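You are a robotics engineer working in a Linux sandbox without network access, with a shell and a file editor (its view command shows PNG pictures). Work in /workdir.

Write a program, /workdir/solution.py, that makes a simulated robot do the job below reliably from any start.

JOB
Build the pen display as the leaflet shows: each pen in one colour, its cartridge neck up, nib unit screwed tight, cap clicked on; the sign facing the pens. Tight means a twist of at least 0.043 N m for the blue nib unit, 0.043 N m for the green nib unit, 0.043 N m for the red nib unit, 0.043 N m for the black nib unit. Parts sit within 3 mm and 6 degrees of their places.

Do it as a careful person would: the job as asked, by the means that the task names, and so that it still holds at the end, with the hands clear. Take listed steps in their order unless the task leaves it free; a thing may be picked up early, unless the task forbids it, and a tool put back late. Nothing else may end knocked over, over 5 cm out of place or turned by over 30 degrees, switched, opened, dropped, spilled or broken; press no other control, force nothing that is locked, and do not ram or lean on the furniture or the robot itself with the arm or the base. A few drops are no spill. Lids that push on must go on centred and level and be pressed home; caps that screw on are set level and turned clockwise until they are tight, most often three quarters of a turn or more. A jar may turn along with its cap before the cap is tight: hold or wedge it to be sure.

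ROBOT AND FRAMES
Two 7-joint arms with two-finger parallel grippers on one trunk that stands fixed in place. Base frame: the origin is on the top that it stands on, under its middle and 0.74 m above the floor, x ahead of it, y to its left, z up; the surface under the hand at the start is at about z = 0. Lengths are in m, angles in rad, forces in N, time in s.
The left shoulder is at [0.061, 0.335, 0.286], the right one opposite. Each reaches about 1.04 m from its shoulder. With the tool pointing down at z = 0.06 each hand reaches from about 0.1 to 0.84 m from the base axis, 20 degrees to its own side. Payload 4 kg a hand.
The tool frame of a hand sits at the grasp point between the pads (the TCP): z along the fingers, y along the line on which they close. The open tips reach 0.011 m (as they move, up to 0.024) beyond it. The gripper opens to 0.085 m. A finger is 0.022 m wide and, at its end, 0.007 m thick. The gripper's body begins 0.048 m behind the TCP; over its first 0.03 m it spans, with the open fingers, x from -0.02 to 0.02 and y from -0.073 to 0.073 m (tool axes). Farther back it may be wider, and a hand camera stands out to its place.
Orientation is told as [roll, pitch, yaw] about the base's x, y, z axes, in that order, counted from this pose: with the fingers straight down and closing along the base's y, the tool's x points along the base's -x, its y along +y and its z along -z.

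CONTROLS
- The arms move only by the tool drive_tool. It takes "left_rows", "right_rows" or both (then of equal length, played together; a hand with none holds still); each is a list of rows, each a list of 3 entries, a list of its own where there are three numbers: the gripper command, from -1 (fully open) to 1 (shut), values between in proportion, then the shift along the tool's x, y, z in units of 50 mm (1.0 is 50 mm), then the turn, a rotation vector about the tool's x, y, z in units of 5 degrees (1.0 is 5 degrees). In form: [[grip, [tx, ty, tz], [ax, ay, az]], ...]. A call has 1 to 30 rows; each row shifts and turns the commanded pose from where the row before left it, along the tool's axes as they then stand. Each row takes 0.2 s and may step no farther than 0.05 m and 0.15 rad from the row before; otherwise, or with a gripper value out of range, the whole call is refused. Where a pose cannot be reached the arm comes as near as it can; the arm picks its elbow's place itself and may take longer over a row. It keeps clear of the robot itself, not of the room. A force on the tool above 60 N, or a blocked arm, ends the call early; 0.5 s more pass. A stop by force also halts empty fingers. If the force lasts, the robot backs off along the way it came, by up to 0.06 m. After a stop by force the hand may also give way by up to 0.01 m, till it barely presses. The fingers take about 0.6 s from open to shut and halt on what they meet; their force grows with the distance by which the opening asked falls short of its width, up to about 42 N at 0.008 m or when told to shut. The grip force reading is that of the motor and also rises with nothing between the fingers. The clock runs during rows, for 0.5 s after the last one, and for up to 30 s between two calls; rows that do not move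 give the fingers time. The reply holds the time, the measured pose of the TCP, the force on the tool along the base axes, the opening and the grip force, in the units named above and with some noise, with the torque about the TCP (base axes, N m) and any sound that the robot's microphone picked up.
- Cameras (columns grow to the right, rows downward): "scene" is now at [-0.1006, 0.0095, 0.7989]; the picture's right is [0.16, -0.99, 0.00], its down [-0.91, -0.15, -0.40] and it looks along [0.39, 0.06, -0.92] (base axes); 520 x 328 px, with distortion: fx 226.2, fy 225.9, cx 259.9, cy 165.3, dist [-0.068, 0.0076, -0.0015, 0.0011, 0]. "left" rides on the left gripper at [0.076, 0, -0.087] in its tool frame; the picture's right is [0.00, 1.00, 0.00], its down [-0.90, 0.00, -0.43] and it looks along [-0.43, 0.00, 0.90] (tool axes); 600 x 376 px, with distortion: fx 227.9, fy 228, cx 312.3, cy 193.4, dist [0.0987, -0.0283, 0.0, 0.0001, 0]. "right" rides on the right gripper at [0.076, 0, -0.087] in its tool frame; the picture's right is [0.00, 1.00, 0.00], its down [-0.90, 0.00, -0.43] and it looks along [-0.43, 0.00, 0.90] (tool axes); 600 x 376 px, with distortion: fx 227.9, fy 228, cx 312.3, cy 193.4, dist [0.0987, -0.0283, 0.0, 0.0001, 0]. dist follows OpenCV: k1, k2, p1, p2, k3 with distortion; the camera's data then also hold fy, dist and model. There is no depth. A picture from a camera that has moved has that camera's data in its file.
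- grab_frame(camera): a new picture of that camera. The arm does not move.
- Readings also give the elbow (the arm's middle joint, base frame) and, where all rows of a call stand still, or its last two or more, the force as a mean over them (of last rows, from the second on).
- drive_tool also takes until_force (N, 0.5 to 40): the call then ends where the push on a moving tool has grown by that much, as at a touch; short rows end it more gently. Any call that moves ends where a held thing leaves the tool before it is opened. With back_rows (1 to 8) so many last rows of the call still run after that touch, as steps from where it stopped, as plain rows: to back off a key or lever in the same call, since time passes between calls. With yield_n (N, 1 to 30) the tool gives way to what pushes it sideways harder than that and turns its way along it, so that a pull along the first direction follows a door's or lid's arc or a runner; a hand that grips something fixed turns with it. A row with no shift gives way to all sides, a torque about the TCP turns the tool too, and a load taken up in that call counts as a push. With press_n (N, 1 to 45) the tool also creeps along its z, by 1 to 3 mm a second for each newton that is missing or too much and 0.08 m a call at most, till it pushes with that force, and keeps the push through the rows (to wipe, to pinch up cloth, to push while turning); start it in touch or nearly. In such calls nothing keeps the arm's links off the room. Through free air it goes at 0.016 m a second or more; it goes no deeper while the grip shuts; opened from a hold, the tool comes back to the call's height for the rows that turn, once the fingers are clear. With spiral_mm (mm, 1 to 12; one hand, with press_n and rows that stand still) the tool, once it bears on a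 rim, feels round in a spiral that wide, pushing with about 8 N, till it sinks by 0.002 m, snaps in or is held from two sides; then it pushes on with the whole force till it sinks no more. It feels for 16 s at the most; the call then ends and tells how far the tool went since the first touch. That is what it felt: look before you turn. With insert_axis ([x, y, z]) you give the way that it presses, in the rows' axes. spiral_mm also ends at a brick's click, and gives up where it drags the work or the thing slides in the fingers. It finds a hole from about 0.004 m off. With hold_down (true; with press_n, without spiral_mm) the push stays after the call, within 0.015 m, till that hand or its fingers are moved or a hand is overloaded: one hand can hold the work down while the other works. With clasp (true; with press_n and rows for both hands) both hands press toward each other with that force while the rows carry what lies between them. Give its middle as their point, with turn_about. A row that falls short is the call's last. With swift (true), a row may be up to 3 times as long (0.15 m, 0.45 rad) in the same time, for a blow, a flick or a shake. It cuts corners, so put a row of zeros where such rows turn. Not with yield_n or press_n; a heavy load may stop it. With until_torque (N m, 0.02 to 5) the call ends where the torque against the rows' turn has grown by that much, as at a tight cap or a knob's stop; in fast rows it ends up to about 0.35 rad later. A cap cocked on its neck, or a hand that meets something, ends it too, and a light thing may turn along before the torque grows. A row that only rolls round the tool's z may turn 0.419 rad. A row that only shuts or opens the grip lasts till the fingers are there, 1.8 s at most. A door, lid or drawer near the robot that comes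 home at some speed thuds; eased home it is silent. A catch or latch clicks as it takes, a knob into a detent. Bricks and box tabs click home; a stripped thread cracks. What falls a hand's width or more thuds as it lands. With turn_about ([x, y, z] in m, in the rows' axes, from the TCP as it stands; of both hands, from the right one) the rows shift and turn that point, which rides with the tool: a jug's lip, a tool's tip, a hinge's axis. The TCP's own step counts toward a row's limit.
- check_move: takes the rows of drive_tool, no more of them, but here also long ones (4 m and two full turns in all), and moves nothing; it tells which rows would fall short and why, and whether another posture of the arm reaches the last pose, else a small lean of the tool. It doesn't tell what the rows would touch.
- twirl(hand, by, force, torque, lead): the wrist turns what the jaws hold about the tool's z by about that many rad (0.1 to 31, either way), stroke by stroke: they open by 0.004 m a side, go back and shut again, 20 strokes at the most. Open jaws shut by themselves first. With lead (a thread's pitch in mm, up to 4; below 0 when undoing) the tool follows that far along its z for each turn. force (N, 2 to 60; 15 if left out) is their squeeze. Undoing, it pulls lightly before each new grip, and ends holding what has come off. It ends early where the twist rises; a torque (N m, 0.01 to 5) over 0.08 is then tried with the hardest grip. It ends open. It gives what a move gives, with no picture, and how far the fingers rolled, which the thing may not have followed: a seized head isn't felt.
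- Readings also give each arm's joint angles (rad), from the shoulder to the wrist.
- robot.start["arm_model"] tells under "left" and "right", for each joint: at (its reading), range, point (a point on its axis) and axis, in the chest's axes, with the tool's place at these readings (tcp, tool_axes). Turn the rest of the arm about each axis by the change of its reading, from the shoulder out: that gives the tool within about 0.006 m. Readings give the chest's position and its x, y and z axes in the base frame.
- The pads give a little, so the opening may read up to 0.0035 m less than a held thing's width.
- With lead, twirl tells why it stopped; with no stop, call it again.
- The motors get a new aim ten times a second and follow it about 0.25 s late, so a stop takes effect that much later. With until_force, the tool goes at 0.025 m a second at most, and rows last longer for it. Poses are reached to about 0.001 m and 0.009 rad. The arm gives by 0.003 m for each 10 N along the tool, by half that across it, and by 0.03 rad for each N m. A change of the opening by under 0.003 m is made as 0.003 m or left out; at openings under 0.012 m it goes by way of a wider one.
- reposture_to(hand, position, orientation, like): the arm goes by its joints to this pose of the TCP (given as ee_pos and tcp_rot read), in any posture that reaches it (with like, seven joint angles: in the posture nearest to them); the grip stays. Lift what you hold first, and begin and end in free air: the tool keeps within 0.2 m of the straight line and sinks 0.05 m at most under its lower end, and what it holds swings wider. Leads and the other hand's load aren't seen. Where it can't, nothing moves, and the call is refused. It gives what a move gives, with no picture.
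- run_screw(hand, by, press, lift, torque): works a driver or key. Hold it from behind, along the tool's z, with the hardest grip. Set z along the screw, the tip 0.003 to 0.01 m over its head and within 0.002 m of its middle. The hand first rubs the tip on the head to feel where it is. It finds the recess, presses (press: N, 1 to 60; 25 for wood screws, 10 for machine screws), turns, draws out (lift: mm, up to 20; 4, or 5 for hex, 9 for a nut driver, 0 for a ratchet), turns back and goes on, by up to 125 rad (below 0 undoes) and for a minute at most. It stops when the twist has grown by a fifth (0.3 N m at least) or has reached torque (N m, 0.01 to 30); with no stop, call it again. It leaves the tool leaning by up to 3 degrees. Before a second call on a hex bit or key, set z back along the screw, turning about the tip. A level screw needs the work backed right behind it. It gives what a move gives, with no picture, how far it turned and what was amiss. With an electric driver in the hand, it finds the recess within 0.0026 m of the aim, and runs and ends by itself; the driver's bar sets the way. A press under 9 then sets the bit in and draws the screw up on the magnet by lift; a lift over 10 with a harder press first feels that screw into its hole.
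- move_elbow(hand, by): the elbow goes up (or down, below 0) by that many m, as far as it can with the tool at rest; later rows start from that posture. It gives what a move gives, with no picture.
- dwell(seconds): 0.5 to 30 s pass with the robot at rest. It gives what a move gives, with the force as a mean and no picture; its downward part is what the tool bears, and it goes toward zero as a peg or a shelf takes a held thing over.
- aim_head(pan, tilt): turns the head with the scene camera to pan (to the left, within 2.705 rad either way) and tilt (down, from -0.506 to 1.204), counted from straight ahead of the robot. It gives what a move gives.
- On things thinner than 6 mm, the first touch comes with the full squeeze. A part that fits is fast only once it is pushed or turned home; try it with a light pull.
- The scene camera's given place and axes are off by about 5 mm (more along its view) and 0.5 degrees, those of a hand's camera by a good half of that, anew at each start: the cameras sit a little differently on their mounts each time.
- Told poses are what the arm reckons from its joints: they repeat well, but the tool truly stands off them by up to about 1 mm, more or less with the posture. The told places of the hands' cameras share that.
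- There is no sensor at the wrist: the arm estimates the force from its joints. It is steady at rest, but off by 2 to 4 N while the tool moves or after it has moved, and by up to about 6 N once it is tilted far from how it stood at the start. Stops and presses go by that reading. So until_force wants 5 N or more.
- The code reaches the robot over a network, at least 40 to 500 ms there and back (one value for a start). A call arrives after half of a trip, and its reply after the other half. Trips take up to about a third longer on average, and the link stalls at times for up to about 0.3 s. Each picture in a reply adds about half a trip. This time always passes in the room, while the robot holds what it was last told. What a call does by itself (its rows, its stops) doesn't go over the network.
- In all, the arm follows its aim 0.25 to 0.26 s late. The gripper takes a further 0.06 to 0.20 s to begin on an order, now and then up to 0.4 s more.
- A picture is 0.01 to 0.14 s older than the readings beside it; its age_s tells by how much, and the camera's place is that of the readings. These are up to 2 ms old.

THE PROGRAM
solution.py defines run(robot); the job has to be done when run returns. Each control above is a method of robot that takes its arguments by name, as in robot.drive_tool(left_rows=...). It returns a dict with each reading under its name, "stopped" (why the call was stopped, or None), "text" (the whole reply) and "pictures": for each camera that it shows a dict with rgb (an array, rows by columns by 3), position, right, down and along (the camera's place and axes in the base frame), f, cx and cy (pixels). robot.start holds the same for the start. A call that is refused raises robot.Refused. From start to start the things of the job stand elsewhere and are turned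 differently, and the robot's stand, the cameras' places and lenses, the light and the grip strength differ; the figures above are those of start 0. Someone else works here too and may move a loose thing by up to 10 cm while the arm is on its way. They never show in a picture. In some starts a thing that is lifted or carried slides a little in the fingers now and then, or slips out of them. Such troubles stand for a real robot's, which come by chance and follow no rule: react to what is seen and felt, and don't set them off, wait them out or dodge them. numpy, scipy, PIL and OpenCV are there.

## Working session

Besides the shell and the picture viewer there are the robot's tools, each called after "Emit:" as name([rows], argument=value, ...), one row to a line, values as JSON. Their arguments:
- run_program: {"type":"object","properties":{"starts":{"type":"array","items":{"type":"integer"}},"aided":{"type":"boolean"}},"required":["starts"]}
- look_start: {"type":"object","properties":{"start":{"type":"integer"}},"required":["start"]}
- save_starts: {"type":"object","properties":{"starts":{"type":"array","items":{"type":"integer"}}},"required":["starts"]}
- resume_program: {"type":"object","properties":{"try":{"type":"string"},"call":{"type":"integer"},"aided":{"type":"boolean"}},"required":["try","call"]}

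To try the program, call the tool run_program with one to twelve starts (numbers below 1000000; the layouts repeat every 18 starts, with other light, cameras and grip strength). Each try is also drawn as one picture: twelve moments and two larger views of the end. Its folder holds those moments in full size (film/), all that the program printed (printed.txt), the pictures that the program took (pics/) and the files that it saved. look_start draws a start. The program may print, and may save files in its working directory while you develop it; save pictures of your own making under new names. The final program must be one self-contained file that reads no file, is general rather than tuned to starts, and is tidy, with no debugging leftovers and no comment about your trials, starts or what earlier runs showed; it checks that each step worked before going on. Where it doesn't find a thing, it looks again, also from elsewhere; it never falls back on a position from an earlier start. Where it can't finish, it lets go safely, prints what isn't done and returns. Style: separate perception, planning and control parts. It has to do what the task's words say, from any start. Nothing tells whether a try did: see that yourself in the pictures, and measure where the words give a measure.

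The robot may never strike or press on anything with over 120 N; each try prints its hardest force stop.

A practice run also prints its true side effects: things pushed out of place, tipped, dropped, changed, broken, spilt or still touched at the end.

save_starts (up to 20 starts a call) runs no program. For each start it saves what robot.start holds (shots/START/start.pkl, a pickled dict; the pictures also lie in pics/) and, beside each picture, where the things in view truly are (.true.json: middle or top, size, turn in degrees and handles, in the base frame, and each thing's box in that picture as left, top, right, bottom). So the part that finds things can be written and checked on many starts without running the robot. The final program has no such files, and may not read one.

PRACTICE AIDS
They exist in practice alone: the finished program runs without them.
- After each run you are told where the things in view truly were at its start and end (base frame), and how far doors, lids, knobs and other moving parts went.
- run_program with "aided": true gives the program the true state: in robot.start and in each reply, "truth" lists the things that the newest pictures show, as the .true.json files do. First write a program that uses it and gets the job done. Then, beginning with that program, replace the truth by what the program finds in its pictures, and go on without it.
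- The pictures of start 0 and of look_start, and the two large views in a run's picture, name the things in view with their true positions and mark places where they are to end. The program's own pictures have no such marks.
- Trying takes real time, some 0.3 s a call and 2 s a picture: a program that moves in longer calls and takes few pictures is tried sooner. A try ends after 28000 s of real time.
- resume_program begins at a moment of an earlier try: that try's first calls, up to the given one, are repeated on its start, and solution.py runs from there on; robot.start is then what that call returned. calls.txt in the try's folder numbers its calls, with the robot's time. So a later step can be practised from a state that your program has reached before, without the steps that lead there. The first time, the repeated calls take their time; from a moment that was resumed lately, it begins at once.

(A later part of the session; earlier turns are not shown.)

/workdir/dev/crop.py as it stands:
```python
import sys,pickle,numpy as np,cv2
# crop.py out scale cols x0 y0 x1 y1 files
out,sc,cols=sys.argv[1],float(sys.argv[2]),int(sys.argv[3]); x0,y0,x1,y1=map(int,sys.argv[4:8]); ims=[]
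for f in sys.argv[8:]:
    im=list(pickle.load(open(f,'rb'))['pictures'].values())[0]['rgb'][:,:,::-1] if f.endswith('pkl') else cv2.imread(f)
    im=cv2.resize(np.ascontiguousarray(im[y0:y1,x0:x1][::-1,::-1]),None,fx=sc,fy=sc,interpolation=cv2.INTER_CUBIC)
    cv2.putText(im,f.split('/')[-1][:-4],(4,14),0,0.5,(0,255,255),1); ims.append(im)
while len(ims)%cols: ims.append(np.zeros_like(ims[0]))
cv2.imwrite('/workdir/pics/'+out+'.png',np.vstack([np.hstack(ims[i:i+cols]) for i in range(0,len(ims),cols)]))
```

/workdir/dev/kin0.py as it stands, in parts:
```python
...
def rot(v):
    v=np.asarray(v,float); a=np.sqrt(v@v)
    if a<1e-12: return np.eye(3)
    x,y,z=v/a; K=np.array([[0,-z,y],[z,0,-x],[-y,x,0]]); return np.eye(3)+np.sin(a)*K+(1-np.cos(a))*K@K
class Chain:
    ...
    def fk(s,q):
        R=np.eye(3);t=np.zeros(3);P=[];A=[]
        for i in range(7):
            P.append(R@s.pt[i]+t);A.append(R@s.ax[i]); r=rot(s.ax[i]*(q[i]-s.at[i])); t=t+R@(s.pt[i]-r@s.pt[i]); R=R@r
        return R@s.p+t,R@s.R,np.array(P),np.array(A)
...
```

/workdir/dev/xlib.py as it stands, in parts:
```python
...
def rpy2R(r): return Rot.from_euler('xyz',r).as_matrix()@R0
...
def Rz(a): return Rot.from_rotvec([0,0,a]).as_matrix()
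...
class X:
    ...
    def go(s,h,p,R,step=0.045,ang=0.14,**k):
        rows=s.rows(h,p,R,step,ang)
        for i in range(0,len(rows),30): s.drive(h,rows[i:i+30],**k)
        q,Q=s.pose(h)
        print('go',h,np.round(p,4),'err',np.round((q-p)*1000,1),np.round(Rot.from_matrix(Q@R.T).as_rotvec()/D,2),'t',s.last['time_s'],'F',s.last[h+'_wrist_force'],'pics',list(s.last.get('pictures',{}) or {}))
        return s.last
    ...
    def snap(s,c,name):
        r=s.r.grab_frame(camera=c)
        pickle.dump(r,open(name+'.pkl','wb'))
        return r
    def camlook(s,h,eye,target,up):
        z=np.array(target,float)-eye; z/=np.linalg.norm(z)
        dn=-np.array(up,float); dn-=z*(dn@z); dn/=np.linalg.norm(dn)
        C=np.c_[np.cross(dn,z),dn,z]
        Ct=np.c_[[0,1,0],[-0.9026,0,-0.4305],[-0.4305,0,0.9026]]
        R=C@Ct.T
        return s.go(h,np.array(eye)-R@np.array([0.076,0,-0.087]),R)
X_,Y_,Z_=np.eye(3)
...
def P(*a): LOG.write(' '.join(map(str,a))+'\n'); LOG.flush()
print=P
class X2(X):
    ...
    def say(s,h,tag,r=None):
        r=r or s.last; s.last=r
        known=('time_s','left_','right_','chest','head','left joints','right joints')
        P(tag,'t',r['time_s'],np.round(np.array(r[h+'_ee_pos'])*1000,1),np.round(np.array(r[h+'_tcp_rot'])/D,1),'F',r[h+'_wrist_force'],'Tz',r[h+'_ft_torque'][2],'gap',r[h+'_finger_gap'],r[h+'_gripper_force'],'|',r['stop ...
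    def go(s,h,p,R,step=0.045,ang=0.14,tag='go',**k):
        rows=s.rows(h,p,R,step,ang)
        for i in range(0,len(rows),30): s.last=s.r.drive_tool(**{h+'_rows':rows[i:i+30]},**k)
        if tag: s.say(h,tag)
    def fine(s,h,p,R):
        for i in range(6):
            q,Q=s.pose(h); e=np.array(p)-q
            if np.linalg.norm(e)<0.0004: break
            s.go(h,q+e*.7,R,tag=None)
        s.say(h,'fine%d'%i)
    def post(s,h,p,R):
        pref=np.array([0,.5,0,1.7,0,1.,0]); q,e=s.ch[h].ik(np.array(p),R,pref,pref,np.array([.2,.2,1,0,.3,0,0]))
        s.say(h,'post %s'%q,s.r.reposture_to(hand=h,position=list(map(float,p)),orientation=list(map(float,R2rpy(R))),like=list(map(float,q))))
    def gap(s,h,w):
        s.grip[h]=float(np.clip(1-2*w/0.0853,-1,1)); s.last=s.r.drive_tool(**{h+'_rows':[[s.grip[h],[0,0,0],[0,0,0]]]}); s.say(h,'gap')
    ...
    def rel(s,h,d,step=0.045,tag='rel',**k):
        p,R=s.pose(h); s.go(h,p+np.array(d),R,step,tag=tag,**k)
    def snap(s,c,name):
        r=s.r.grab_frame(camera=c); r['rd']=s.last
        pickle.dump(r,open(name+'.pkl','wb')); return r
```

```bash
cd /workdir/dev; cat > e5.py <<'E'
def truth(x,names):
    r=x.r.grab_frame(camera='right')
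    P([ (t['name'],t['centre'],t['yaw'],t['tilt']) for t in r['truth'] if t['name'] in names])
def run(robot):
    x=X2(robot); L,Rr='left','right'
    N=['blue nib unit','blue pen barrel','pen stand']
    for by,tq,f in [(3,0.045,20),(3,0.045,20),(3,0.06,20),(3,0.06,20),(2,0.08,20),(2,0.08,40),(2,0.12,40),(2,0.2,40),(2,0.3,40),(2,0.5,40)]:
        r=robot.twirl(hand=Rr,by=by,lead=2,torque=tq,force=f)
        x.say(Rr,'twirl %s %s %s'%(by,tq,f),r); P({k:v for k,v in r.items() if not k.startswith(('left_','right_','chest','text','truth','pictures','head'))}); truth(x,N)
E
cat kin0.py xlib.py e5.py > ../solution.py
```

```text
(no output)
```

Emit:
resume_program(try="007_start0", call=114, aided=true)

```text
start 0: the program ran to its end; ended at 377 s after 20 calls; force stops 1, the hardest at 60 N; side effects: none; picture: runs/008_start0/film.png
truly, at the start (base frame, m): pen stand middle [0.296, -0.034, 0.015], turned -153.0 degrees; blue pen barrel middle [0.335, 0.205, 0.049], turned -90.0 degrees; blue ink cartridge middle [0.283, 0.255, 0.043], turned -90.0 degrees; green pen barrel middle [0.335, 0.305, 0.049], turned -90.0 degrees; green ink cartridge middle [0.283, 0.155, 0.043], turned -90.0 degrees; red pen barrel middle [0.335, 0.155, 0.049], turned -90.0 degrees; red ink cartridge middle [0.283, 0.305, 0.043], turned -90.0 degrees; black pen barrel middle [0.335, 0.255, 0.049], turned -90.0 degrees; black ink cartridge middle [0.283, 0.205, 0.043], turned -90.0 degrees; purple ink bottle middle [0.358, -0.313, 0.041], turned 37.0 degrees; orange ink bottle middle [0.402, -0.251, 0.041], turned -132.0 degrees; pen sign middle [0.393, 0.23, 0.061], turned -90.0 degrees; blue nib unit middle [0.219, -0.221, 0.006], turned -37.0 degrees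; blue pen cap middle [0.326, -0.129, 0.009], turned 128.0 degrees; green nib unit middle [0.246, -0.311, 0.014], turned -150.0 degrees; green pen cap middle [0.304, -0.332, 0.021], turned 115.0 degrees
truly, at the end (base frame, m): pen stand middle [0.296, -0.034, 0.015], turned -153.0 degrees; blue pen barrel middle [0.347, 0.025, 0.051], turned -98.0 degrees; blue ink cartridge middle [0.347, 0.025, 0.071], turned -92.0 degrees; green pen barrel middle [0.335, 0.305, 0.049], turned -90.0 degrees; green ink cartridge middle [0.283, 0.155, 0.043], turned -90.0 degrees; red pen barrel middle [0.335, 0.155, 0.049], turned -90.0 degrees; red ink cartridge middle [0.283, 0.305, 0.043], turned -90.0 degrees; black pen barrel middle [0.335, 0.255, 0.049], turned -90.0 degrees; black ink cartridge middle [0.283, 0.205, 0.043], turned -90.0 degrees; purple ink bottle middle [0.353, -0.31, 0.041], turned 36.0 degrees; orange ink bottle middle [0.398, -0.248, 0.041], turned -131.0 degrees; pen sign middle [0.393, 0.23, 0.061], turned -90.0 degrees; blue nib unit middle [0.347, 0.025, 0.112], turned -24.0 degrees; blue pen cap middle [0.326, -0.129, 0.009], turned 128.0 degrees; green nib unit middle [0.242, -0.308, 0.013], turned 147.0 degrees; green pen cap middle [0.3, -0.331, 0.021], turned 114.0 degrees
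```

```bash
cd /workdir/runs; R=$(ls -d 0* | tail -1); echo $R; grep -v "^{" $R/log.txt | cut -c1-600 | sed "s/'stops so far: 1, the hardest at 60 N',//"; grep "^{" $R/log.txt | head -2
```

```text
008_start0
twirl 3 0.045 20 t 264.1 [347.8  24.7 130.2] [ -0.5  -0.5 176.3] F [2.0, 0.3, 2.3] Tz 0.03 gap 0.0192 0.1 | the twist at the wrist rose to the torque asked for [ 'fingers rolled: 0.838', 'strokes: 3', 'stopped: the twist at the wrist rose to the torque asked for']
[('pen stand', [0.296, -0.034, 0.015], -153.0, 0), ('blue pen barrel', [0.347, 0.025, 0.051], -95.0, 0), ('blue nib unit', [0.347, 0.025, 0.112], -20.0, 0)]
twirl 3 0.045 20 t 275.5 [347.9  24.6 130.1] [ -0.6  -0.6 168. ] F [0.6, -1.6, 1.0] Tz 0.09 gap 0.0192 0.0 | the twist at the wrist rose to the torque asked for [ 'fingers rolled: 0.052', 'strokes: 2', 'stopped: the twist at the wrist rose to the torque asked for']
[('pen stand', [0.296, -0.034, 0.015], -153.0, 0), ('blue pen barrel', [0.347, 0.025, 0.051], -98.0, 0), ('blue nib unit', [0.347, 0.025, 0.112], -24.0, 0)]
twirl 3 0.06 20 t 286.8 [347.6  24.7 130. ] [ -0.6  -0.6 164.4] F [3.3, -1.4, 1.7] Tz 0.08 gap 0.0192 0.0 | the twist at the wrist rose to the torque asked for [ 'fingers rolled: 0.035', 'strokes: 2', 'stopped: the twist at the wrist rose to the torque asked for']
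[('pen stand', [0.296, -0.034, 0.015], -153.0, 0), ('blue pen barrel', [0.347, 0.025, 0.051], -98.0, 0), ('blue nib unit', [0.347, 0.025, 0.112], -24.0, 0)]
twirl 3 0.06 20 t 298.1 [347.8  24.6 130.1] [ -0.7  -0.6 159.2] F [1.9, -2.6, 0.8] Tz -0.04 gap 0.0192 0.0 | the twist at the wrist rose to the torque asked for [ 'fingers rolled: 0.035', 'strokes: 2', 'stopped: the twist at the wrist rose to the torque asked for']
[('pen stand', [0.296, -0.034, 0.015], -153.0, 0), ('blue pen barrel', [0.347, 0.025, 0.051], -98.0, 0), ('blue nib unit', [0.347, 0.025, 0.112], -24.0, 0)]
twirl 2 0.08 20 t 309.1 [347.8  24.4 130. ] [ -0.7  -0.8 154.3] F [1.1, -0.3, 0.6] Tz 0.06 gap 0.0192 0.0 | the twist at the wrist rose to the torque asked for [ 'fingers rolled: 0.035', 'strokes: 2', 'stopped: the twist at the wrist rose to the torque asked for']
[('pen stand', [0.296, -0.034, 0.015], -153.0, 0), ('blue pen barrel', [0.347, 0.025, 0.051], -97.0, 0), ('blue nib unit', [0.347, 0.025, 0.112], -23.0, 0)]
twirl 2 0.08 40 t 320.8 [348.8  23.9 129.7] [ -0.8  -0.8 146.6] F [-0.1, 0.2, 1.1] Tz 0.03 gap 0.0192 0.1 | the twist at the wrist rose to the torque asked for [ 'fingers rolled: 0.035', 'strokes: 2', 'stopped: the twist at the wrist rose to the torque asked for']
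[('pen stand', [0.296, -0.034, 0.015], -153.0, 0), ('blue pen barrel', [0.347, 0.025, 0.051], -97.0, 0), ('blue nib unit', [0.347, 0.025, 0.112], -23.0, 0)]
twirl 2 0.12 40 t 332.9 [348.4  23.6 129.8] [ -0.9  -0.8 136.4] F [1.4, -0.4, -0.5] Tz -0.06 gap 0.0192 0.0 | the twist at the wrist rose to the torque asked for [ 'fingers rolled: 0.035', 'strokes: 2', 'stopped: the twist at the wrist rose to the torque asked for']
[('pen stand', [0.296, -0.034, 0.015], -153.0, 0), ('blue pen barrel', [0.347, 0.025, 0.051], -98.0, 0), ('blue nib unit', [0.347, 0.025, 0.112], -24.0, 0)]
twirl 2 0.2 40 t 344.7 [347.8  23.7 129.8] [ -0.9  -0.8 128.5] F [1.6, -1.5, -0.9] Tz -0.07 gap 0.0192 0.0 | the twist at the wrist rose to the torque asked for [ 'fingers rolled: 0.035', 'strokes: 2', 'stopped: the twist at the wrist rose to the torque asked for']
[('pen stand', [0.296, -0.034, 0.015], -153.0, 0), ('blue pen barrel', [0.347, 0.025, 0.051], -98.0, 0), ('blue nib unit', [0.347, 0.025, 0.112], -24.0, 0)]
twirl 2 0.3 40 t 361.1 [347.3  24.1 129.6] [ 0.1 -1.  74.7] F [-0.2, 1.3, 0.9] Tz -0.1 gap 0.0192 0.0 | None [ 'fingers rolled: 2.007', 'strokes: 3']
[('pen stand', [0.296, -0.034, 0.015], -153.0, 0), ('blue pen barrel', [0.347, 0.025, 0.051], -98.0, 0), ('blue nib unit', [0.347, 0.025, 0.112], -24.0, 0)]
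twirl 2 0.5 40 t 377.0 [347.3  25.  130. ] [ 0.9  0.  21.2] F [1.6, -0.1, -0.7] Tz 0.1 gap 0.0192 0.1 | None [ 'fingers rolled: 2.007', 'strokes: 2']
[('pen stand', [0.296, -0.034, 0.015], -153.0, 0), ('blue pen barrel', [0.347, 0.025, 0.051], -98.0, 0), ('blue nib unit', [0.347, 0.025, 0.112], -24.0, 0)]
{'stopped': 'the twist at the wrist rose to the torque asked for', 'time_s': 264.1, 'stops so far': '1, the hardest at 60 N', 'fingers rolled': 0.838, 'strokes': 3}
{'stopped': 'the twist at the wrist rose to the torque asked for', 'time_s': 275.5, 'stops so far': '1, the hardest at 60 N', 'fingers rolled': 0.052, 'strokes': 2}
```

```bash
cd /workdir/dev; cat > e6.py <<'E'
def truth(x,names):
    r=x.r.grab_frame(camera='right')
    P([ (t['name'],t['centre'],t['yaw'],t['tilt']) for t in r['truth'] if t['name'] in names])
def run(robot):
    x=X2(robot); L,Rr='left','right'; x.grip[Rr]=.55
    N=['blue nib unit','blue pen barrel','pen stand','blue pen cap','pen sign','orange ink bottle']
    x.say(Rr,'tw',robot.twirl(hand=Rr,by=3,lead=2,torque=.08,force=20))
    Rd=rpy2R([0,0,0]); hole=np.array([.3465,.0257,.0305])
    x.rel(Rr,[0,0,.1]); x.snap(L,'o_nib'); x.rel(L,[0,.15,.1]); x.post(L,[.33,.2,.3],Rd); x.post(Rr,[.33,-.15,.25],Rd)
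    c=np.array([.326,-.129,.009]); az=38*D
    a=np.array([np.cos(az),np.sin(az),0]); Rg=np.c_[-a,np.cross(-Z_,-a),-Z_]
    g=c-a*.014; g[2]=.0255
    x.go(Rr,g+[0,0,.15],Rg); x.gap(Rr,.032); x.go(Rr,g+[0,0,.04],Rg)
    x.go(Rr,g,Rg,.01); x.gap(Rr,0); x.rel(Rr,[0,0,.2])
    H=np.array([.33,-.05,.24])
    zp=np.array([0,1,-1])/2**.5; zq=np.array([0,-1,-1])/2**.5; a=-zq
    Rp=np.c_[-a,np.cross(zp,-a),zp]; Rq=np.c_[X_*-1,np.cross(zq,-X_),zq]
    x.go(L,H+a*.14,Rq); x.gap(L,.032); x.go(Rr,H-zp*.0165,Rp); x.go(L,H+a*.075,Rq); x.go(L,H+a*.038,Rq,.005,until_force=8)
    x.gap(L,0); x.gap(Rr,.05); x.rel(Rr,-zp*.06); x.gap(Rr,.085); x.rel(Rr,[0,-.15,0])
    x.go(L,[hole[0],hole[1],.25],Rd); x.go(L,[hole[0],hole[1],.2],Rd); x.snap(L,'k_hover')
    x.camlook(Rr,hole+[-.02,-.18,.12],hole+[0,0,.10],-Z_); x.snap(Rr,'o_hover')
    x.fine(L,[hole[0],hole[1],.18],Rd); x.snap(Rr,'o_near')
    x.rel(L,[0,0,-.04],.001,tag='insert',until_force=6); x.snap(Rr,'o_in'); truth(x,N)
    for i in range(8):
        x.rel(L,[0,0,-.002],.001,tag='push'); truth(x,['blue pen cap'])
        if x.last['left_wrist_force'][2]>40: break
    x.snap(Rr,'o_click'); x.rel(L,[0,0,.006],.001,tag='back');x.rel(L,[0,0,.002],.001,tag='back');x.rel(L,[0,0,.002],.001,tag='back'); truth(x,N)
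    x.gap(L,.03); x.rel(L,[0,0,.08]); x.snap(Rr,'o_done'); truth(x,N)
    x.rel(Rr,[0,-.1,.1]); x.go(Rr,[.33,-.3,.25],Rd)
    # sign
    ya=-153.17*D; S=np.array([.29583,-.03351,.0305]); Q=Rz(ya); slot=S+Q@[0,.035,0]
    x.go(L,[.39,.23,.25],Rd); x.gap(L,.085); x.go(L,[.39,.23,.17],Rd); x.snap(L,'s_pre0')
    x.go(L,[.393,.23,.17],rpy2R([0,0,90*D])); x.gap(L,.02); x.snap(L,'s_pre1')
    x.go(L,[.393,.23,.115],rpy2R([0,0,90*D]),.01); x.gap(L,0); x.snap(L,'s_grip'); x.rel(L,[0,0,.04],.01); x.rel(L,[0,0,.13]); x.snap(L,'s_up')
    Rs=rpy2R([0,0,90*D+(ya+90*D)])
    x.go(L,[slot[0],slot[1],.28],Rs); x.go(L,[slot[0],slot[1],.16],Rs); x.snap(L,'s_hover'); x.fine(L,[slot[0],slot[1],.143],Rs); x.snap(L,'s_near')
    x.rel(L,[0,0,-.035],.002,tag='insert',until_force=6); x.gap(L,.02); x.rel(L,[0,0,.1]); x.snap(L,'s_done'); truth(x,N)
    x.go(L,[.33,.25,.3],Rd)
    b=np.array([.398,-.248,.0]); well=S+Q@[.085,.027,0]
    x.go(Rr,b+[0,0,.2],Rd); x.gap(Rr,.045); x.go(Rr,b+[0,0,.12],Rd); x.snap(Rr,'t_pre'); x.go(Rr,b+[0,0,.075],Rd,.01); x.gap(Rr,0); x.rel(Rr,[0,0,.15]); x.snap(Rr,'t_up')
    Rb=rpy2R([0,0,ya+90*D+90*D])
    x.go(Rr,well+[0,0,.2],Rb); x.go(Rr,well+[0,0,.09],Rb); x.snap(Rr,'t_hover'); x.fine(Rr,well+[0,0,.068],Rb)
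    x.rel(Rr,[0,0,-.035],.002,tag='insert',until_force=6); x.gap(Rr,.04); x.rel(Rr,[0,0,.15]); x.snap(Rr,'t_done'); truth(x,N)
E
cat kin0.py xlib.py e6.py > ../solution.py
```

```text
(no output)
```

Emit:
resume_program(try="007_start0", call=114, aided=true)

```text
start 0: the program ran to its end; ended at 401 s after 113 calls; force stops 0; side effects: none; picture: runs/009_start0/film.png
truly, at the start (base frame, m): pen stand middle [0.296, -0.034, 0.015], turned -153.0 degrees; blue pen barrel middle [0.335, 0.205, 0.049], turned -90.0 degrees; blue ink cartridge middle [0.283, 0.255, 0.043], turned -90.0 degrees; green pen barrel middle [0.335, 0.305, 0.049], turned -90.0 degrees; green ink cartridge middle [0.283, 0.155, 0.043], turned -90.0 degrees; red pen barrel middle [0.335, 0.155, 0.049], turned -90.0 degrees; red ink cartridge middle [0.283, 0.305, 0.043], turned -90.0 degrees; black pen barrel middle [0.335, 0.255, 0.049], turned -90.0 degrees; black ink cartridge middle [0.283, 0.205, 0.043], turned -90.0 degrees; purple ink bottle middle [0.358, -0.313, 0.041], turned 37.0 degrees; orange ink bottle middle [0.402, -0.251, 0.041], turned -132.0 degrees; pen sign middle [0.393, 0.23, 0.061], turned -90.0 degrees; blue nib unit middle [0.219, -0.221, 0.006], turned -37.0 degrees; blue pen cap middle [0.326, -0.129, 0.009], turned 128.0 degrees; green nib unit middle [0.246, -0.311, 0.014], turned -150.0 degrees; green pen cap middle [0.304, -0.332, 0.021], turned 115.0 degrees
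truly, at the end (base frame, m): pen stand middle [0.296, -0.034, 0.015], turned -153.0 degrees; blue pen barrel middle [0.347, 0.025, 0.051], turned -96.0 degrees; green pen barrel middle [0.335, 0.305, 0.049], turned -90.0 degrees; green ink cartridge middle [0.283, 0.155, 0.043], turned -90.0 degrees; red pen barrel middle [0.335, 0.155, 0.049], turned -90.0 degrees; red ink cartridge middle [0.283, 0.305, 0.043], turned -90.0 degrees; black pen barrel middle [0.335, 0.255, 0.049], turned -90.0 degrees; black ink cartridge middle [0.283, 0.205, 0.043], turned -90.0 degrees; purple ink bottle middle [0.353, -0.31, 0.041], turned 36.0 degrees; orange ink bottle middle [0.232, -0.097, 0.037], turned -104.0 degrees; pen sign middle [0.304, -0.07, 0.072], turned -153.0 degrees; blue nib unit middle [0.347, 0.025, 0.112], turned -22.0 degrees; blue pen cap middle [0.347, 0.025, 0.124], turned 136.0 degrees; green nib unit middle [0.242, -0.308, 0.013], turned 148.0 degrees; green pen cap middle [0.3, -0.331, 0.021], turned 114.0 degrees; red nib unit middle [0.391, -0.399, 0.018], turned 148.0 degrees
```

```bash
cd /workdir/runs; R=$(ls -d 0* | tail -1); echo $R; grep -v "^go.*None \['stops so far: 1, the hardest at 60 N'\]$" $R/log.txt | sed "s/'stops so far: 1, the hardest at 60 N',\?//; s/stopped in row.*has//; s/the force on the tool changed.*//" | cut -c1-330 | tail -n +12; cd ../dev; R=../runs/$R; python3 crop.py a 1.2 5 187 60 437 330 $R/{k_hover,s_pre1,s_grip,s_up,s_hover,s_done,t_pre,t_up,t_hover,t_done}.pkl;  python3 crop.py b 2.5 5 252 110 372 290 $R/o_{nib,near,in,click,done}.pkl
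```

```text
009_start0
rel t 309.7 [ 331.  -104.4  293.4] [  0.  -45.   89.7] F [0.4, -1.3, 0.1] Tz 0.05 gap 0.0505 0.0 | None []
gap t 310.8 [ 331.1 -104.2  293.3] [  0.  -45.   89.7] F [0.2, -1.2, 0.5] Tz 0.04 gap 0.0853 0.1 | None []
rel t 312.2 [ 331.3 -254.3  292.9] [  0.  -45.3  89.7] F [1.4, -0.5, 0.3] Tz 0.2 gap 0.0853 0.0 | None []
fine5 t 321.3 [346.5  25.7 179.9] [ 0.   0.1 -0.4] F [-0.5, 0.9, -0.7] Tz 0.07 gap 0.0173 41.5 | None []
insert t 329.9 [347.1  24.9 148. ] [ 0.1  0.1 -0.4] F [-0.1, 0.4, 1.6] Tz 0.1 gap 0.0173 42.5 | stopped in row 7 (left hand): 
[('pen stand', [0.296, -0.034, 0.015], -153.0, 0), ('blue pen barrel', [0.347, 0.025, 0.051], -97.0, 0), ('orange ink bottle', [0.398, -0.248, 0.041], -131.0, 0), ('pen sign', [0.393, 0.23, 0.061], -90.0, 0), ('blue nib unit', [0.347, 0.025, 0.112], -23.0, 0), ('blue pen cap', [0.348, 0.024, 0.125], 135.0, 0)]
push t 331.2 [347.3  25.3 147.9] [ 0.   0.  -0.4] F [-0.7, 0.9, 2.9] Tz 0.09 gap 0.0173 41.3 | None []
[('blue pen cap', [0.348, 0.025, 0.125], 135.0, 0)]
push t 332.4 [347.5  25.  147.7] [-0.1 -0.2 -0.4] F [-0.7, 0.8, 6.9] Tz 0.04 gap 0.0173 41.8 | None []
[('blue pen cap', [0.348, 0.024, 0.125], 135.0, 0)]
push t 333.6 [348.2  24.5 147.5] [-0.2 -0.3 -0.3] F [-0.4, 1.6, 10.3] Tz 0.05 gap 0.0173 41.6 | None []
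[('blue pen cap', [0.349, 0.024, 0.124], 135.0, 0)]
push t 334.9 [347.2  25.1 146.4] [ 0.  -0.1 -0.3] F [-0.4, 2.4, 13.1] Tz 0.06 gap 0.0173 42.0 | None ['heard: snap', ]
[('blue pen cap', [0.348, 0.025, 0.123], 135.0, 0)]
push t 336.1 [347.3  24.7 146.3] [ 0.1 -0.2 -0.3] F [-0.3, 3.6, 16.7] Tz 0.07 gap 0.0173 42.0 | None []
[('blue pen cap', [0.348, 0.024, 0.123], 135.0, 0)]
push t 337.4 [347.9  24.3 146.1] [ 0.1 -0.1 -0.3] F [-1.1, 4.6, 23.2] Tz 0.09 gap 0.0173 41.6 | None []
[('blue pen cap', [0.348, 0.024, 0.123], 135.0, 1)]
push t 338.6 [347.8  24.2 146. ] [ 0.1 -0.3 -0.3] F [-1.0, 4.4, 27.4] Tz 0.08 gap 0.0173 41.8 | None []
[('blue pen cap', [0.349, 0.024, 0.123], 135.0, 1)]
push t 339.9 [348.7  23.8 146.3] [ 0.1 -0.4 -0.3] F [-1.0, 4.3, 32.0] Tz 0.08 gap 0.0173 41.3 | None []
[('blue pen cap', [0.349, 0.024, 0.123], 135.0, 1)]
back t 342.0 [348.7  24.3 146.4] [-0.1 -0.4 -0.3] F [0.1, 2.0, 19.6] Tz 0.07 gap 0.0173 42.0 | None []
back t 343.1 [348.4  24.7 146.2] [-0.1 -0.4 -0.3] F [0.0, 2.2, 14.2] Tz 0.04 gap 0.0173 42.0 | None []
back t 344.3 [348.5  24.7 146.3] [-0.1 -0.4 -0.3] F [0.3, 2.0, 10.1] Tz 0.04 gap 0.0173 42.2 | None []
[('pen stand', [0.296, -0.034, 0.015], -153.0, 0), ('blue pen barrel', [0.348, 0.025, 0.051], -96.0, 1), ('orange ink bottle', [0.398, -0.248, 0.041], -131.0, 0), ('pen sign', [0.393, 0.23, 0.061], -90.0, 0), ('blue nib unit', [0.349, 0.024, 0.111], -22.0, 1), ('blue pen cap', [0.349, 0.024, 0.124], 135.0, 1)]
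gap t 345.9 [348.5  24.9 146.5] [-0.1 -0.4 -0.3] F [-0.8, 0.3, -1.6] Tz 0.03 gap 0.0297 0.0 | None []
rel t 347.0 [347.   25.7 221.8] [-0.2 -0.3 -0.3] F [1.4, 0.2, -3.0] Tz -0.05 gap 0.0297 0.0 | None []
[('pen stand', [0.296, -0.034, 0.015], -153.0, 0), ('blue pen barrel', [0.347, 0.025, 0.051], -96.0, 0), ('orange ink bottle', [0.398, -0.248, 0.041], -131.0, 0), ('pen sign', [0.393, 0.23, 0.061], -90.0, 0), ('blue nib unit', [0.347, 0.025, 0.112], -22.0, 0), ('blue pen cap', [0.347, 0.025, 0.124], 136.0, 0)]
rel t 348.5 [ 338.1 -140.7  269.2] [  0.2 -58.   83.6] F [-0.1, -0.6, -0.2] Tz 0.05 gap 0.0853 0.1 | None []
gap t 354.6 [390.1 230.5 250.1] [0. 0. 0.] F [0.4, 0.2, -1.2] Tz -0.13 gap 0.0848 0.1 | None []
gap t 360.0 [393.5 230.4 169.8] [-0.1 -0.3 90. ] F [-2.0, 1.4, -0.6] Tz 0.12 gap 0.0197 0.1 | None []
gap t 363.0 [392.4 229.7 115.7] [ 0.   0.1 90. ] F [-1.0, 1.1, 0.3] Tz 0.02 gap 0.0027 36.4 | None []
rel t 364.7 [392.9 229.6 156. ] [ 0.   0.1 90.1] F [0.6, 0.7, -1.8] Tz -0.05 gap 0.0027 36.1 | None []
rel t 365.8 [392.7 230.  285.5] [-0.1  0.2 90. ] F [1.4, -0.2, -3.2] Tz -0.13 gap 0.0027 36.7 | None []
fine3 t 371.7 [311.9 -64.9 143.2] [-0.1  0.1 26.9] F [-1.0, -0.2, 1.4] Tz 0.01 gap 0.0027 36.7 | None []
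insert t 373.6 [312.2 -64.9 139.2] [-0.2 -0.3 26.9] F [-1.4, 0.8, 0.9] Tz 0.09 gap 0.0027 36.3 | stopped in row 6 (left hand): 
gap t 374.7 [312.2 -64.9 139.1] [-0.2 -0.3 26.9] F [-1.3, 0.7, 0.3] Tz 0.08 gap 0.02 0.0 | None []
rel t 375.9 [311.7 -64.8 239.5] [-0.3 -0.3 26.9] F [-0.4, 1.7, -0.9] Tz -0.03 gap 0.02 0.2 | None []
[('pen stand', [0.296, -0.034, 0.015], -153.0, 0), ('blue pen barrel', [0.347, 0.025, 0.051], -96.0, 0), ('orange ink bottle', [0.398, -0.248, 0.041], -131.0, 0), ('pen sign', [0.304, -0.07, 0.072], -153.0, 14), ('blue nib unit', [0.347, 0.025, 0.112], -22.0, 0), ('blue pen cap', [0.347, 0.025, 0.124], 136.0, 0)]
gap t 380.9 [ 397.6 -248.3  199.9] [-0.1 -0.3  0.1] F [0.3, -1.0, 2.1] Tz 0.04 gap 0.0451 0.1 | None []
gap t 385.3 [ 398.  -248.3   75. ] [-0.1 -0.1  0. ] F [1.5, -1.1, 0.9] Tz 0.05 gap 0.0257 41.5 | None []
rel t 386.7 [ 397.8 -248.9  225.4] [-0.1 -0.1  0. ] F [1.6, 1.3, -1.1] Tz 0.01 gap 0.0257 42.1 | None []
fine5 t 394.5 [232.5 -95.   98.6] [-0.2  0.  27.1] F [1.1, -0.7, -0.1] Tz 0.04 gap 0.0257 42.6 | None []
insert t 398.3 [232.2 -95.9  71.2] [-0.1  0.  27.1] F [1.2, 0.6, 2.9] Tz 0.1 gap 0.0257 41.7 | stopped in row 16 (right hand): 
gap t 399.3 [232.2 -95.9  71.1] [-0.1  0.  27.1] F [1.6, 0.5, 2.6] Tz 0.11 gap 0.0405 0.0 | None []
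rel t 400.6 [232.  -96.8 221.2] [-0.1 -0.1 27.1] F [0.0, -1.4, -3.1] Tz 0.04 gap 0.0405 0.0 | None []
[('pen stand', [0.296, -0.034, 0.015], -153.0, 0), ('blue pen barrel', [0.347, 0.025, 0.051], -96.0, 0), ('orange ink bottle', [0.232, -0.097, 0.037], -104.0, 0), ('pen sign', [0.304, -0.07, 0.072], -153.0, 14), ('blue nib unit', [0.347, 0.025, 0.112], -22.0, 0), ('blue pen cap', [0.347, 0.025, 0.124], 136.0, 0)]
```

View /workdir/pics/a.png

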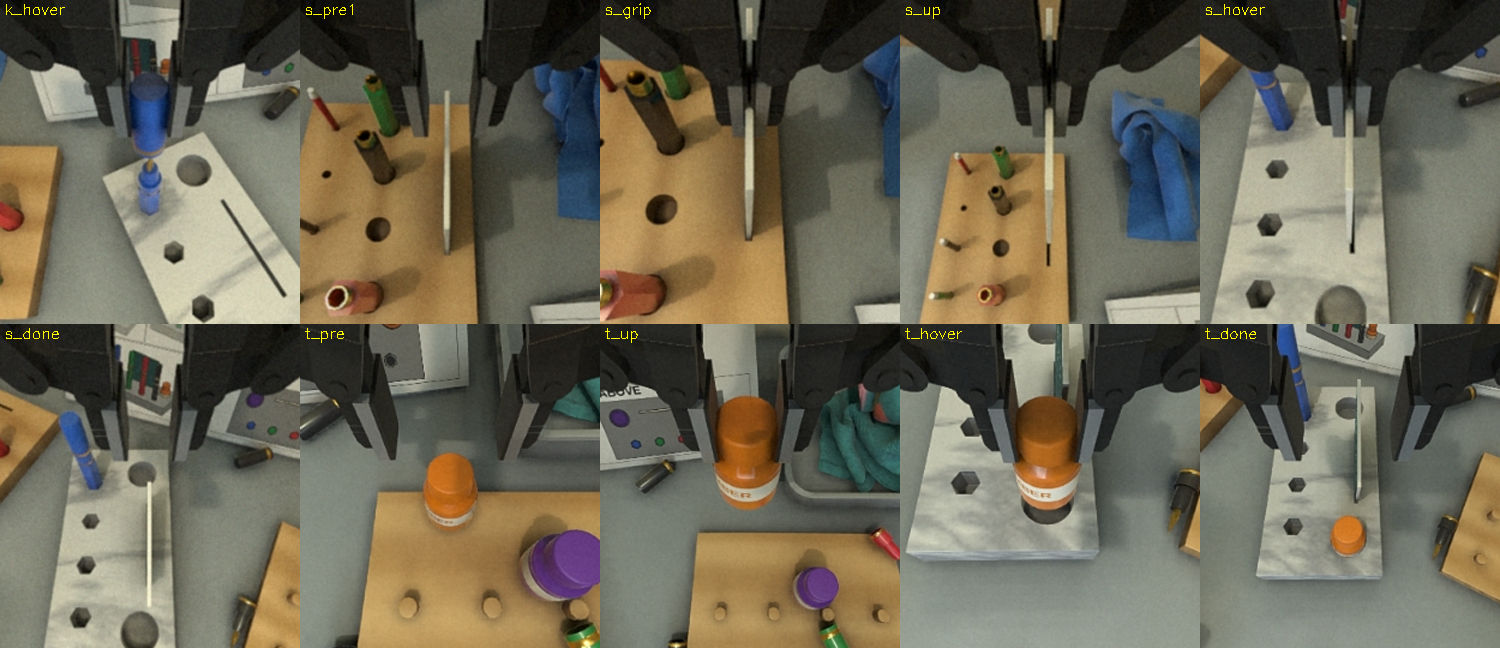

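View /workdir/pics/b.png

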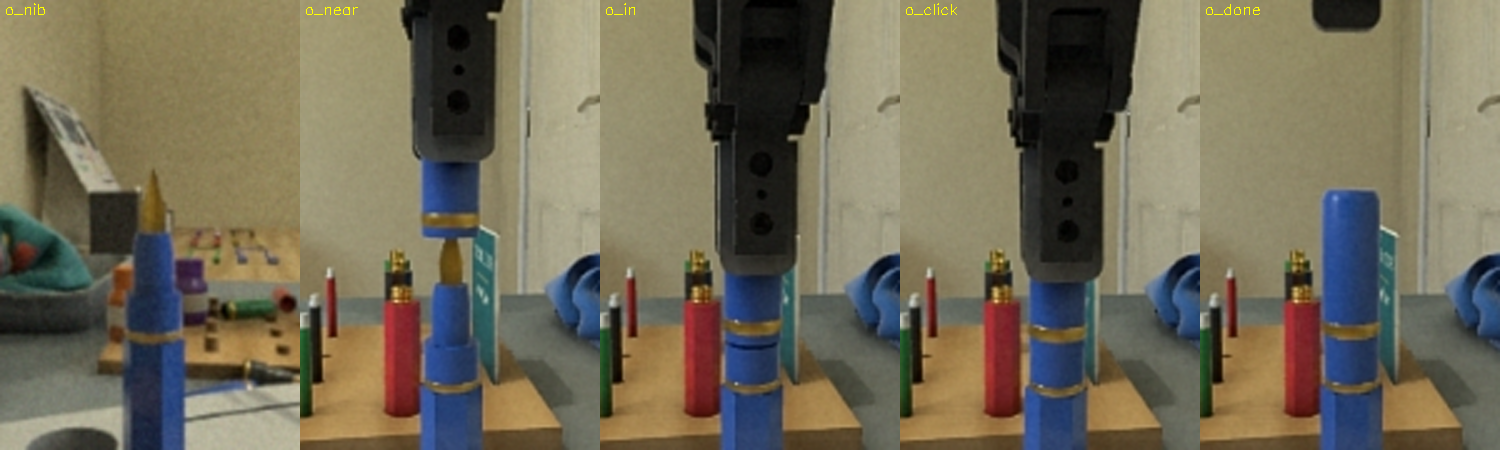

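```bash
cd /workdir/dev; cat > k2.py <<'E'
from kin0 import *
np.set_printoptions(suppress=True,precision=3,linewidth=170)
R0=np.diag([-1.,1,-1])
for k in range(18):
    s=pickle.load(open(f'../shots/{k}/start.pkl','rb'))
    o=[]
    for h in('left','right'):
        p=s['pictures'][h]; R=Rot.from_euler('xyz',s[h+'_tcp_rot']).as_matrix()@R0
        o+=[np.round(R.T@(p['position']-s[h+'_ee_pos'])*1000,1),np.round(R.T@p['along'],3),p['rgb'].shape[:2],p['f'],p['cx'],p['cy'],p['dist'][:2]]
    print(k,*o[:7],'|',*o[7:9],o[10], s['left_ee_pos'],s['right_ee_pos'])
s=pickle.load(open('../shots/0/start.pkl','rb'))
ch={h:Chain(s['arm_model'][h],np.array(s['chest position'])) for h in('left','right')}
h='right'
rd=[pickle.load(open(f'../runs/004_start0/rd_{h}_{k:02d}.pkl','rb')) for k in range(13)]
for a,b in zip(rd,rd[1:]):
    q=np.array(a[h+'_joint angles']); p0,Ra,_,_=ch[h].fk(q); p1=np.array(b[h+'_ee_pos']); Rb=Rot.from_euler('xyz',b[h+'_tcp_rot']).as_matrix()@R0
    rv=Rot.from_matrix(Ra.T@Rb).as_rotvec()
    for t in np.linspace(0,1,30):
        for it in range(2):
            c,B,P,A=ch[h].fk(q); e=np.r_[p0+(p1-p0)*t-c,Rot.from_matrix(Ra@rot(rv*t)@B.T).as_rotvec()]; J=np.vstack([np.cross(A,c-P).T,A.T]); q=q+np.linalg.pinv(J)@e
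    print(q-b[h+'_joint angles'])
E
python3 k2.py
```

```text
0 [ 76.6   0.2 -86.9] [-0.431 -0.     0.903] (376, 600) 227.9 312.3 193.4 [ 0.099 -0.028] | [ 76.5  -0.8 -86.6] [-0.43   0.     0.903] 227.9 [0.4488, 0.0983, 0.3085] [0.4517, -0.3025, 0.3128]
1 [ 76.   -0.4 -87.1] [-0.43  -0.001  0.903] (376, 600) 227.9 312.3 193.4 [ 0.099 -0.028] | [ 76.3   1.  -86.5] [-0.429 -0.002  0.903] 227.9 [0.447, 0.4399, 0.3526] [0.3759, -0.0203, 0.2775]
2 [ 76.5   0.4 -87.5] [-0.43  -0.001  0.903] (376, 600) 227.9 312.3 193.4 [ 0.099 -0.028] | [ 77.1  -0.2 -86.3] [-0.43  -0.001  0.903] 227.9 [0.5428, -0.0294, 0.3045] [0.4813, -0.5784, 0.2749]
3 [ 75.9   0.1 -86.9] [-0.429  0.001  0.903] (376, 600) 227.9 312.3 193.4 [ 0.099 -0.028] | [ 76.2   0.7 -86.6] [-0.429  0.     0.903] 227.9 [0.3758, -0.0192, 0.2717] [0.4103, -0.6306, 0.2699]
4 [ 76.2   0.5 -87.2] [-0.431 -0.001  0.902] (376, 600) 227.9 312.3 193.4 [ 0.099 -0.028] | [ 77.    0.3 -86.6] [-0.431  0.     0.902] 227.9 [0.537, -0.0825, 0.3241] [0.4398, -0.4918, 0.3477]
5 [ 76.2   0.4 -87. ] [-0.431  0.003  0.902] (376, 600) 227.9 312.3 193.4 [ 0.099 -0.028] | [ 77.1   0.2 -86.5] [-0.432  0.002  0.902] 227.9 [0.3761, 0.0011, 0.2772] [0.4238, -0.341, 0.3527]
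6 [ 76.   -0.1 -87.1] [-0.43  -0.001  0.903] (376, 600) 227.9 312.3 193.4 [ 0.099 -0.028] | [ 76.3   0.7 -86.5] [-0.43  -0.     0.903] 227.9 [0.5434, -0.0085, 0.3193] [0.4225, -0.6226, 0.2602]
7 [ 76.4  -0.3 -87. ] [-0.432  0.     0.902] (376, 600) 227.9 312.3 193.4 [ 0.099 -0.028] | [ 75.9  -0.8 -86.3] [-0.432 -0.     0.902] 227.9 [0.5432, 0.008, 0.2895] [0.457, -0.4423, 0.2708]
8 [ 76.6  -0.2 -86.9] [-0.432 -0.     0.902] (376, 600) 227.9 312.3 193.4 [ 0.099 -0.028] | [ 75.8  -0.6 -86.4] [-0.43   0.     0.903] 227.9 [0.433, 0.1547, 0.2913] [0.4541, -0.2987, 0.2668]
9 [ 76.4  -0.4 -87.2] [-0.43   0.     0.903] (376, 600) 227.9 312.3 193.4 [ 0.099 -0.028] | [ 75.9  -0.1 -86.5] [-0.43   0.     0.903] 227.9 [0.4128, 0.2024, 0.3184] [0.426, -0.173, 0.3005]
10 [ 76.   -0.1 -87.2] [-0.43  -0.001  0.903] (376, 600) 227.9 312.3 193.4 [ 0.099 -0.028] | [ 76.    0.3 -86.4] [-0.431 -0.001  0.903] 227.9 [0.538, 0.0757, 0.2905] [0.4374, -0.4928, 0.3098]
11 [ 76.7   0.7 -87.2] [-0.429  0.     0.903] (376, 600) 227.9 312.3 193.4 [ 0.099 -0.028] | [ 76.9  -0.4 -86.3] [-0.429  0.001  0.903] 227.9 [0.543, 0.0188, 0.3238] [0.4733, -0.5278, 0.3105]
12 [ 76.6   0.5 -87. ] [-0.43  -0.001  0.903] (376, 600) 227.9 312.3 193.4 [ 0.099 -0.028] | [ 77.1  -0.2 -86.5] [-0.431 -0.001  0.902] 227.9 [0.4699, 0.2726, 0.3212] [0.4492, -0.0992, 0.2722]
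13 [ 76.5  -0.1 -86.8] [-0.43   0.     0.903] (376, 600) 227.9 312.3 193.4 [ 0.099 -0.028] | [ 76.8   0.2 -86.2] [-0.429 -0.     0.903] 227.9 [0.3755, -0.0213, 0.2586] [0.4716, -0.5859, 0.2698]
14 [ 76.2   0.4 -87.4] [-0.429  0.001  0.903] (376, 600) 227.9 312.3 193.4 [ 0.099 -0.028] | [ 77.3  -0.1 -86.7] [-0.43   0.002  0.903] 227.9 [0.5429, -0.0252, 0.3056] [0.418, -0.5386, 0.2996]
15 [ 76.2  -0.5 -87.3] [-0.43   0.001  0.903] (376, 600) 227.9 312.3 193.4 [ 0.099 -0.028] | [ 75.3  -0.  -86.6] [-0.43   0.001  0.903] 227.9 [0.5389, 0.0703, 0.3174] [0.51, -0.4601, 0.3095]
16 [ 76.3   0.3 -86.7] [-0.432 -0.002  0.902] (376, 600) 227.9 312.3 193.4 [ 0.099 -0.028] | [ 76.8   0.  -86.8] [-0.432 -0.002  0.902] 227.9 [0.3726, -0.0494, 0.2594] [0.4513, -0.5079, 0.2948]
17 [ 76.3  -0.3 -87. ] [-0.43   0.     0.903] (376, 600) 227.9 312.3 193.4 [ 0.099 -0.028] | [ 75.9   0.7 -86.3] [-0.43  -0.     0.903] 227.9 [0.3738, -0.0429, 0.3451] [0.4584, -0.5969, 0.2552]
[-0.003  0.003 -0.006 -0.002  0.003  0.003 -0.003]
[-0.004  0.001 -0.008  0.     0.004  0.    -0.004]
[-0.001 -0.    -0.001 -0.     0.     0.    -0.   ]
[ 0.007 -0.004  0.012 -0.    -0.01  -0.003  0.009]
[-0.001  0.004 -0.006 -0.003  0.003  0.004 -0.003]
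[-0.002  0.003 -0.004 -0.001  0.003  0.002 -0.003]
[ 0.002 -0.003  0.006 -0.001 -0.004 -0.003  0.002]
[ 0.     0.003 -0.001 -0.001  0.001  0.004 -0.004]
[-0.086 -0.409  0.409 -0.002 -0.23  -0.505  0.243]
[ 0.001 -0.001  0.001 -0.002  0.     0.    -0.002]
[ 0.001  0.001  0.001 -0.002 -0.     0.001  0.001]
[-0.004  0.027 -0.029 -0.001  0.008  0.036 -0.011]
```

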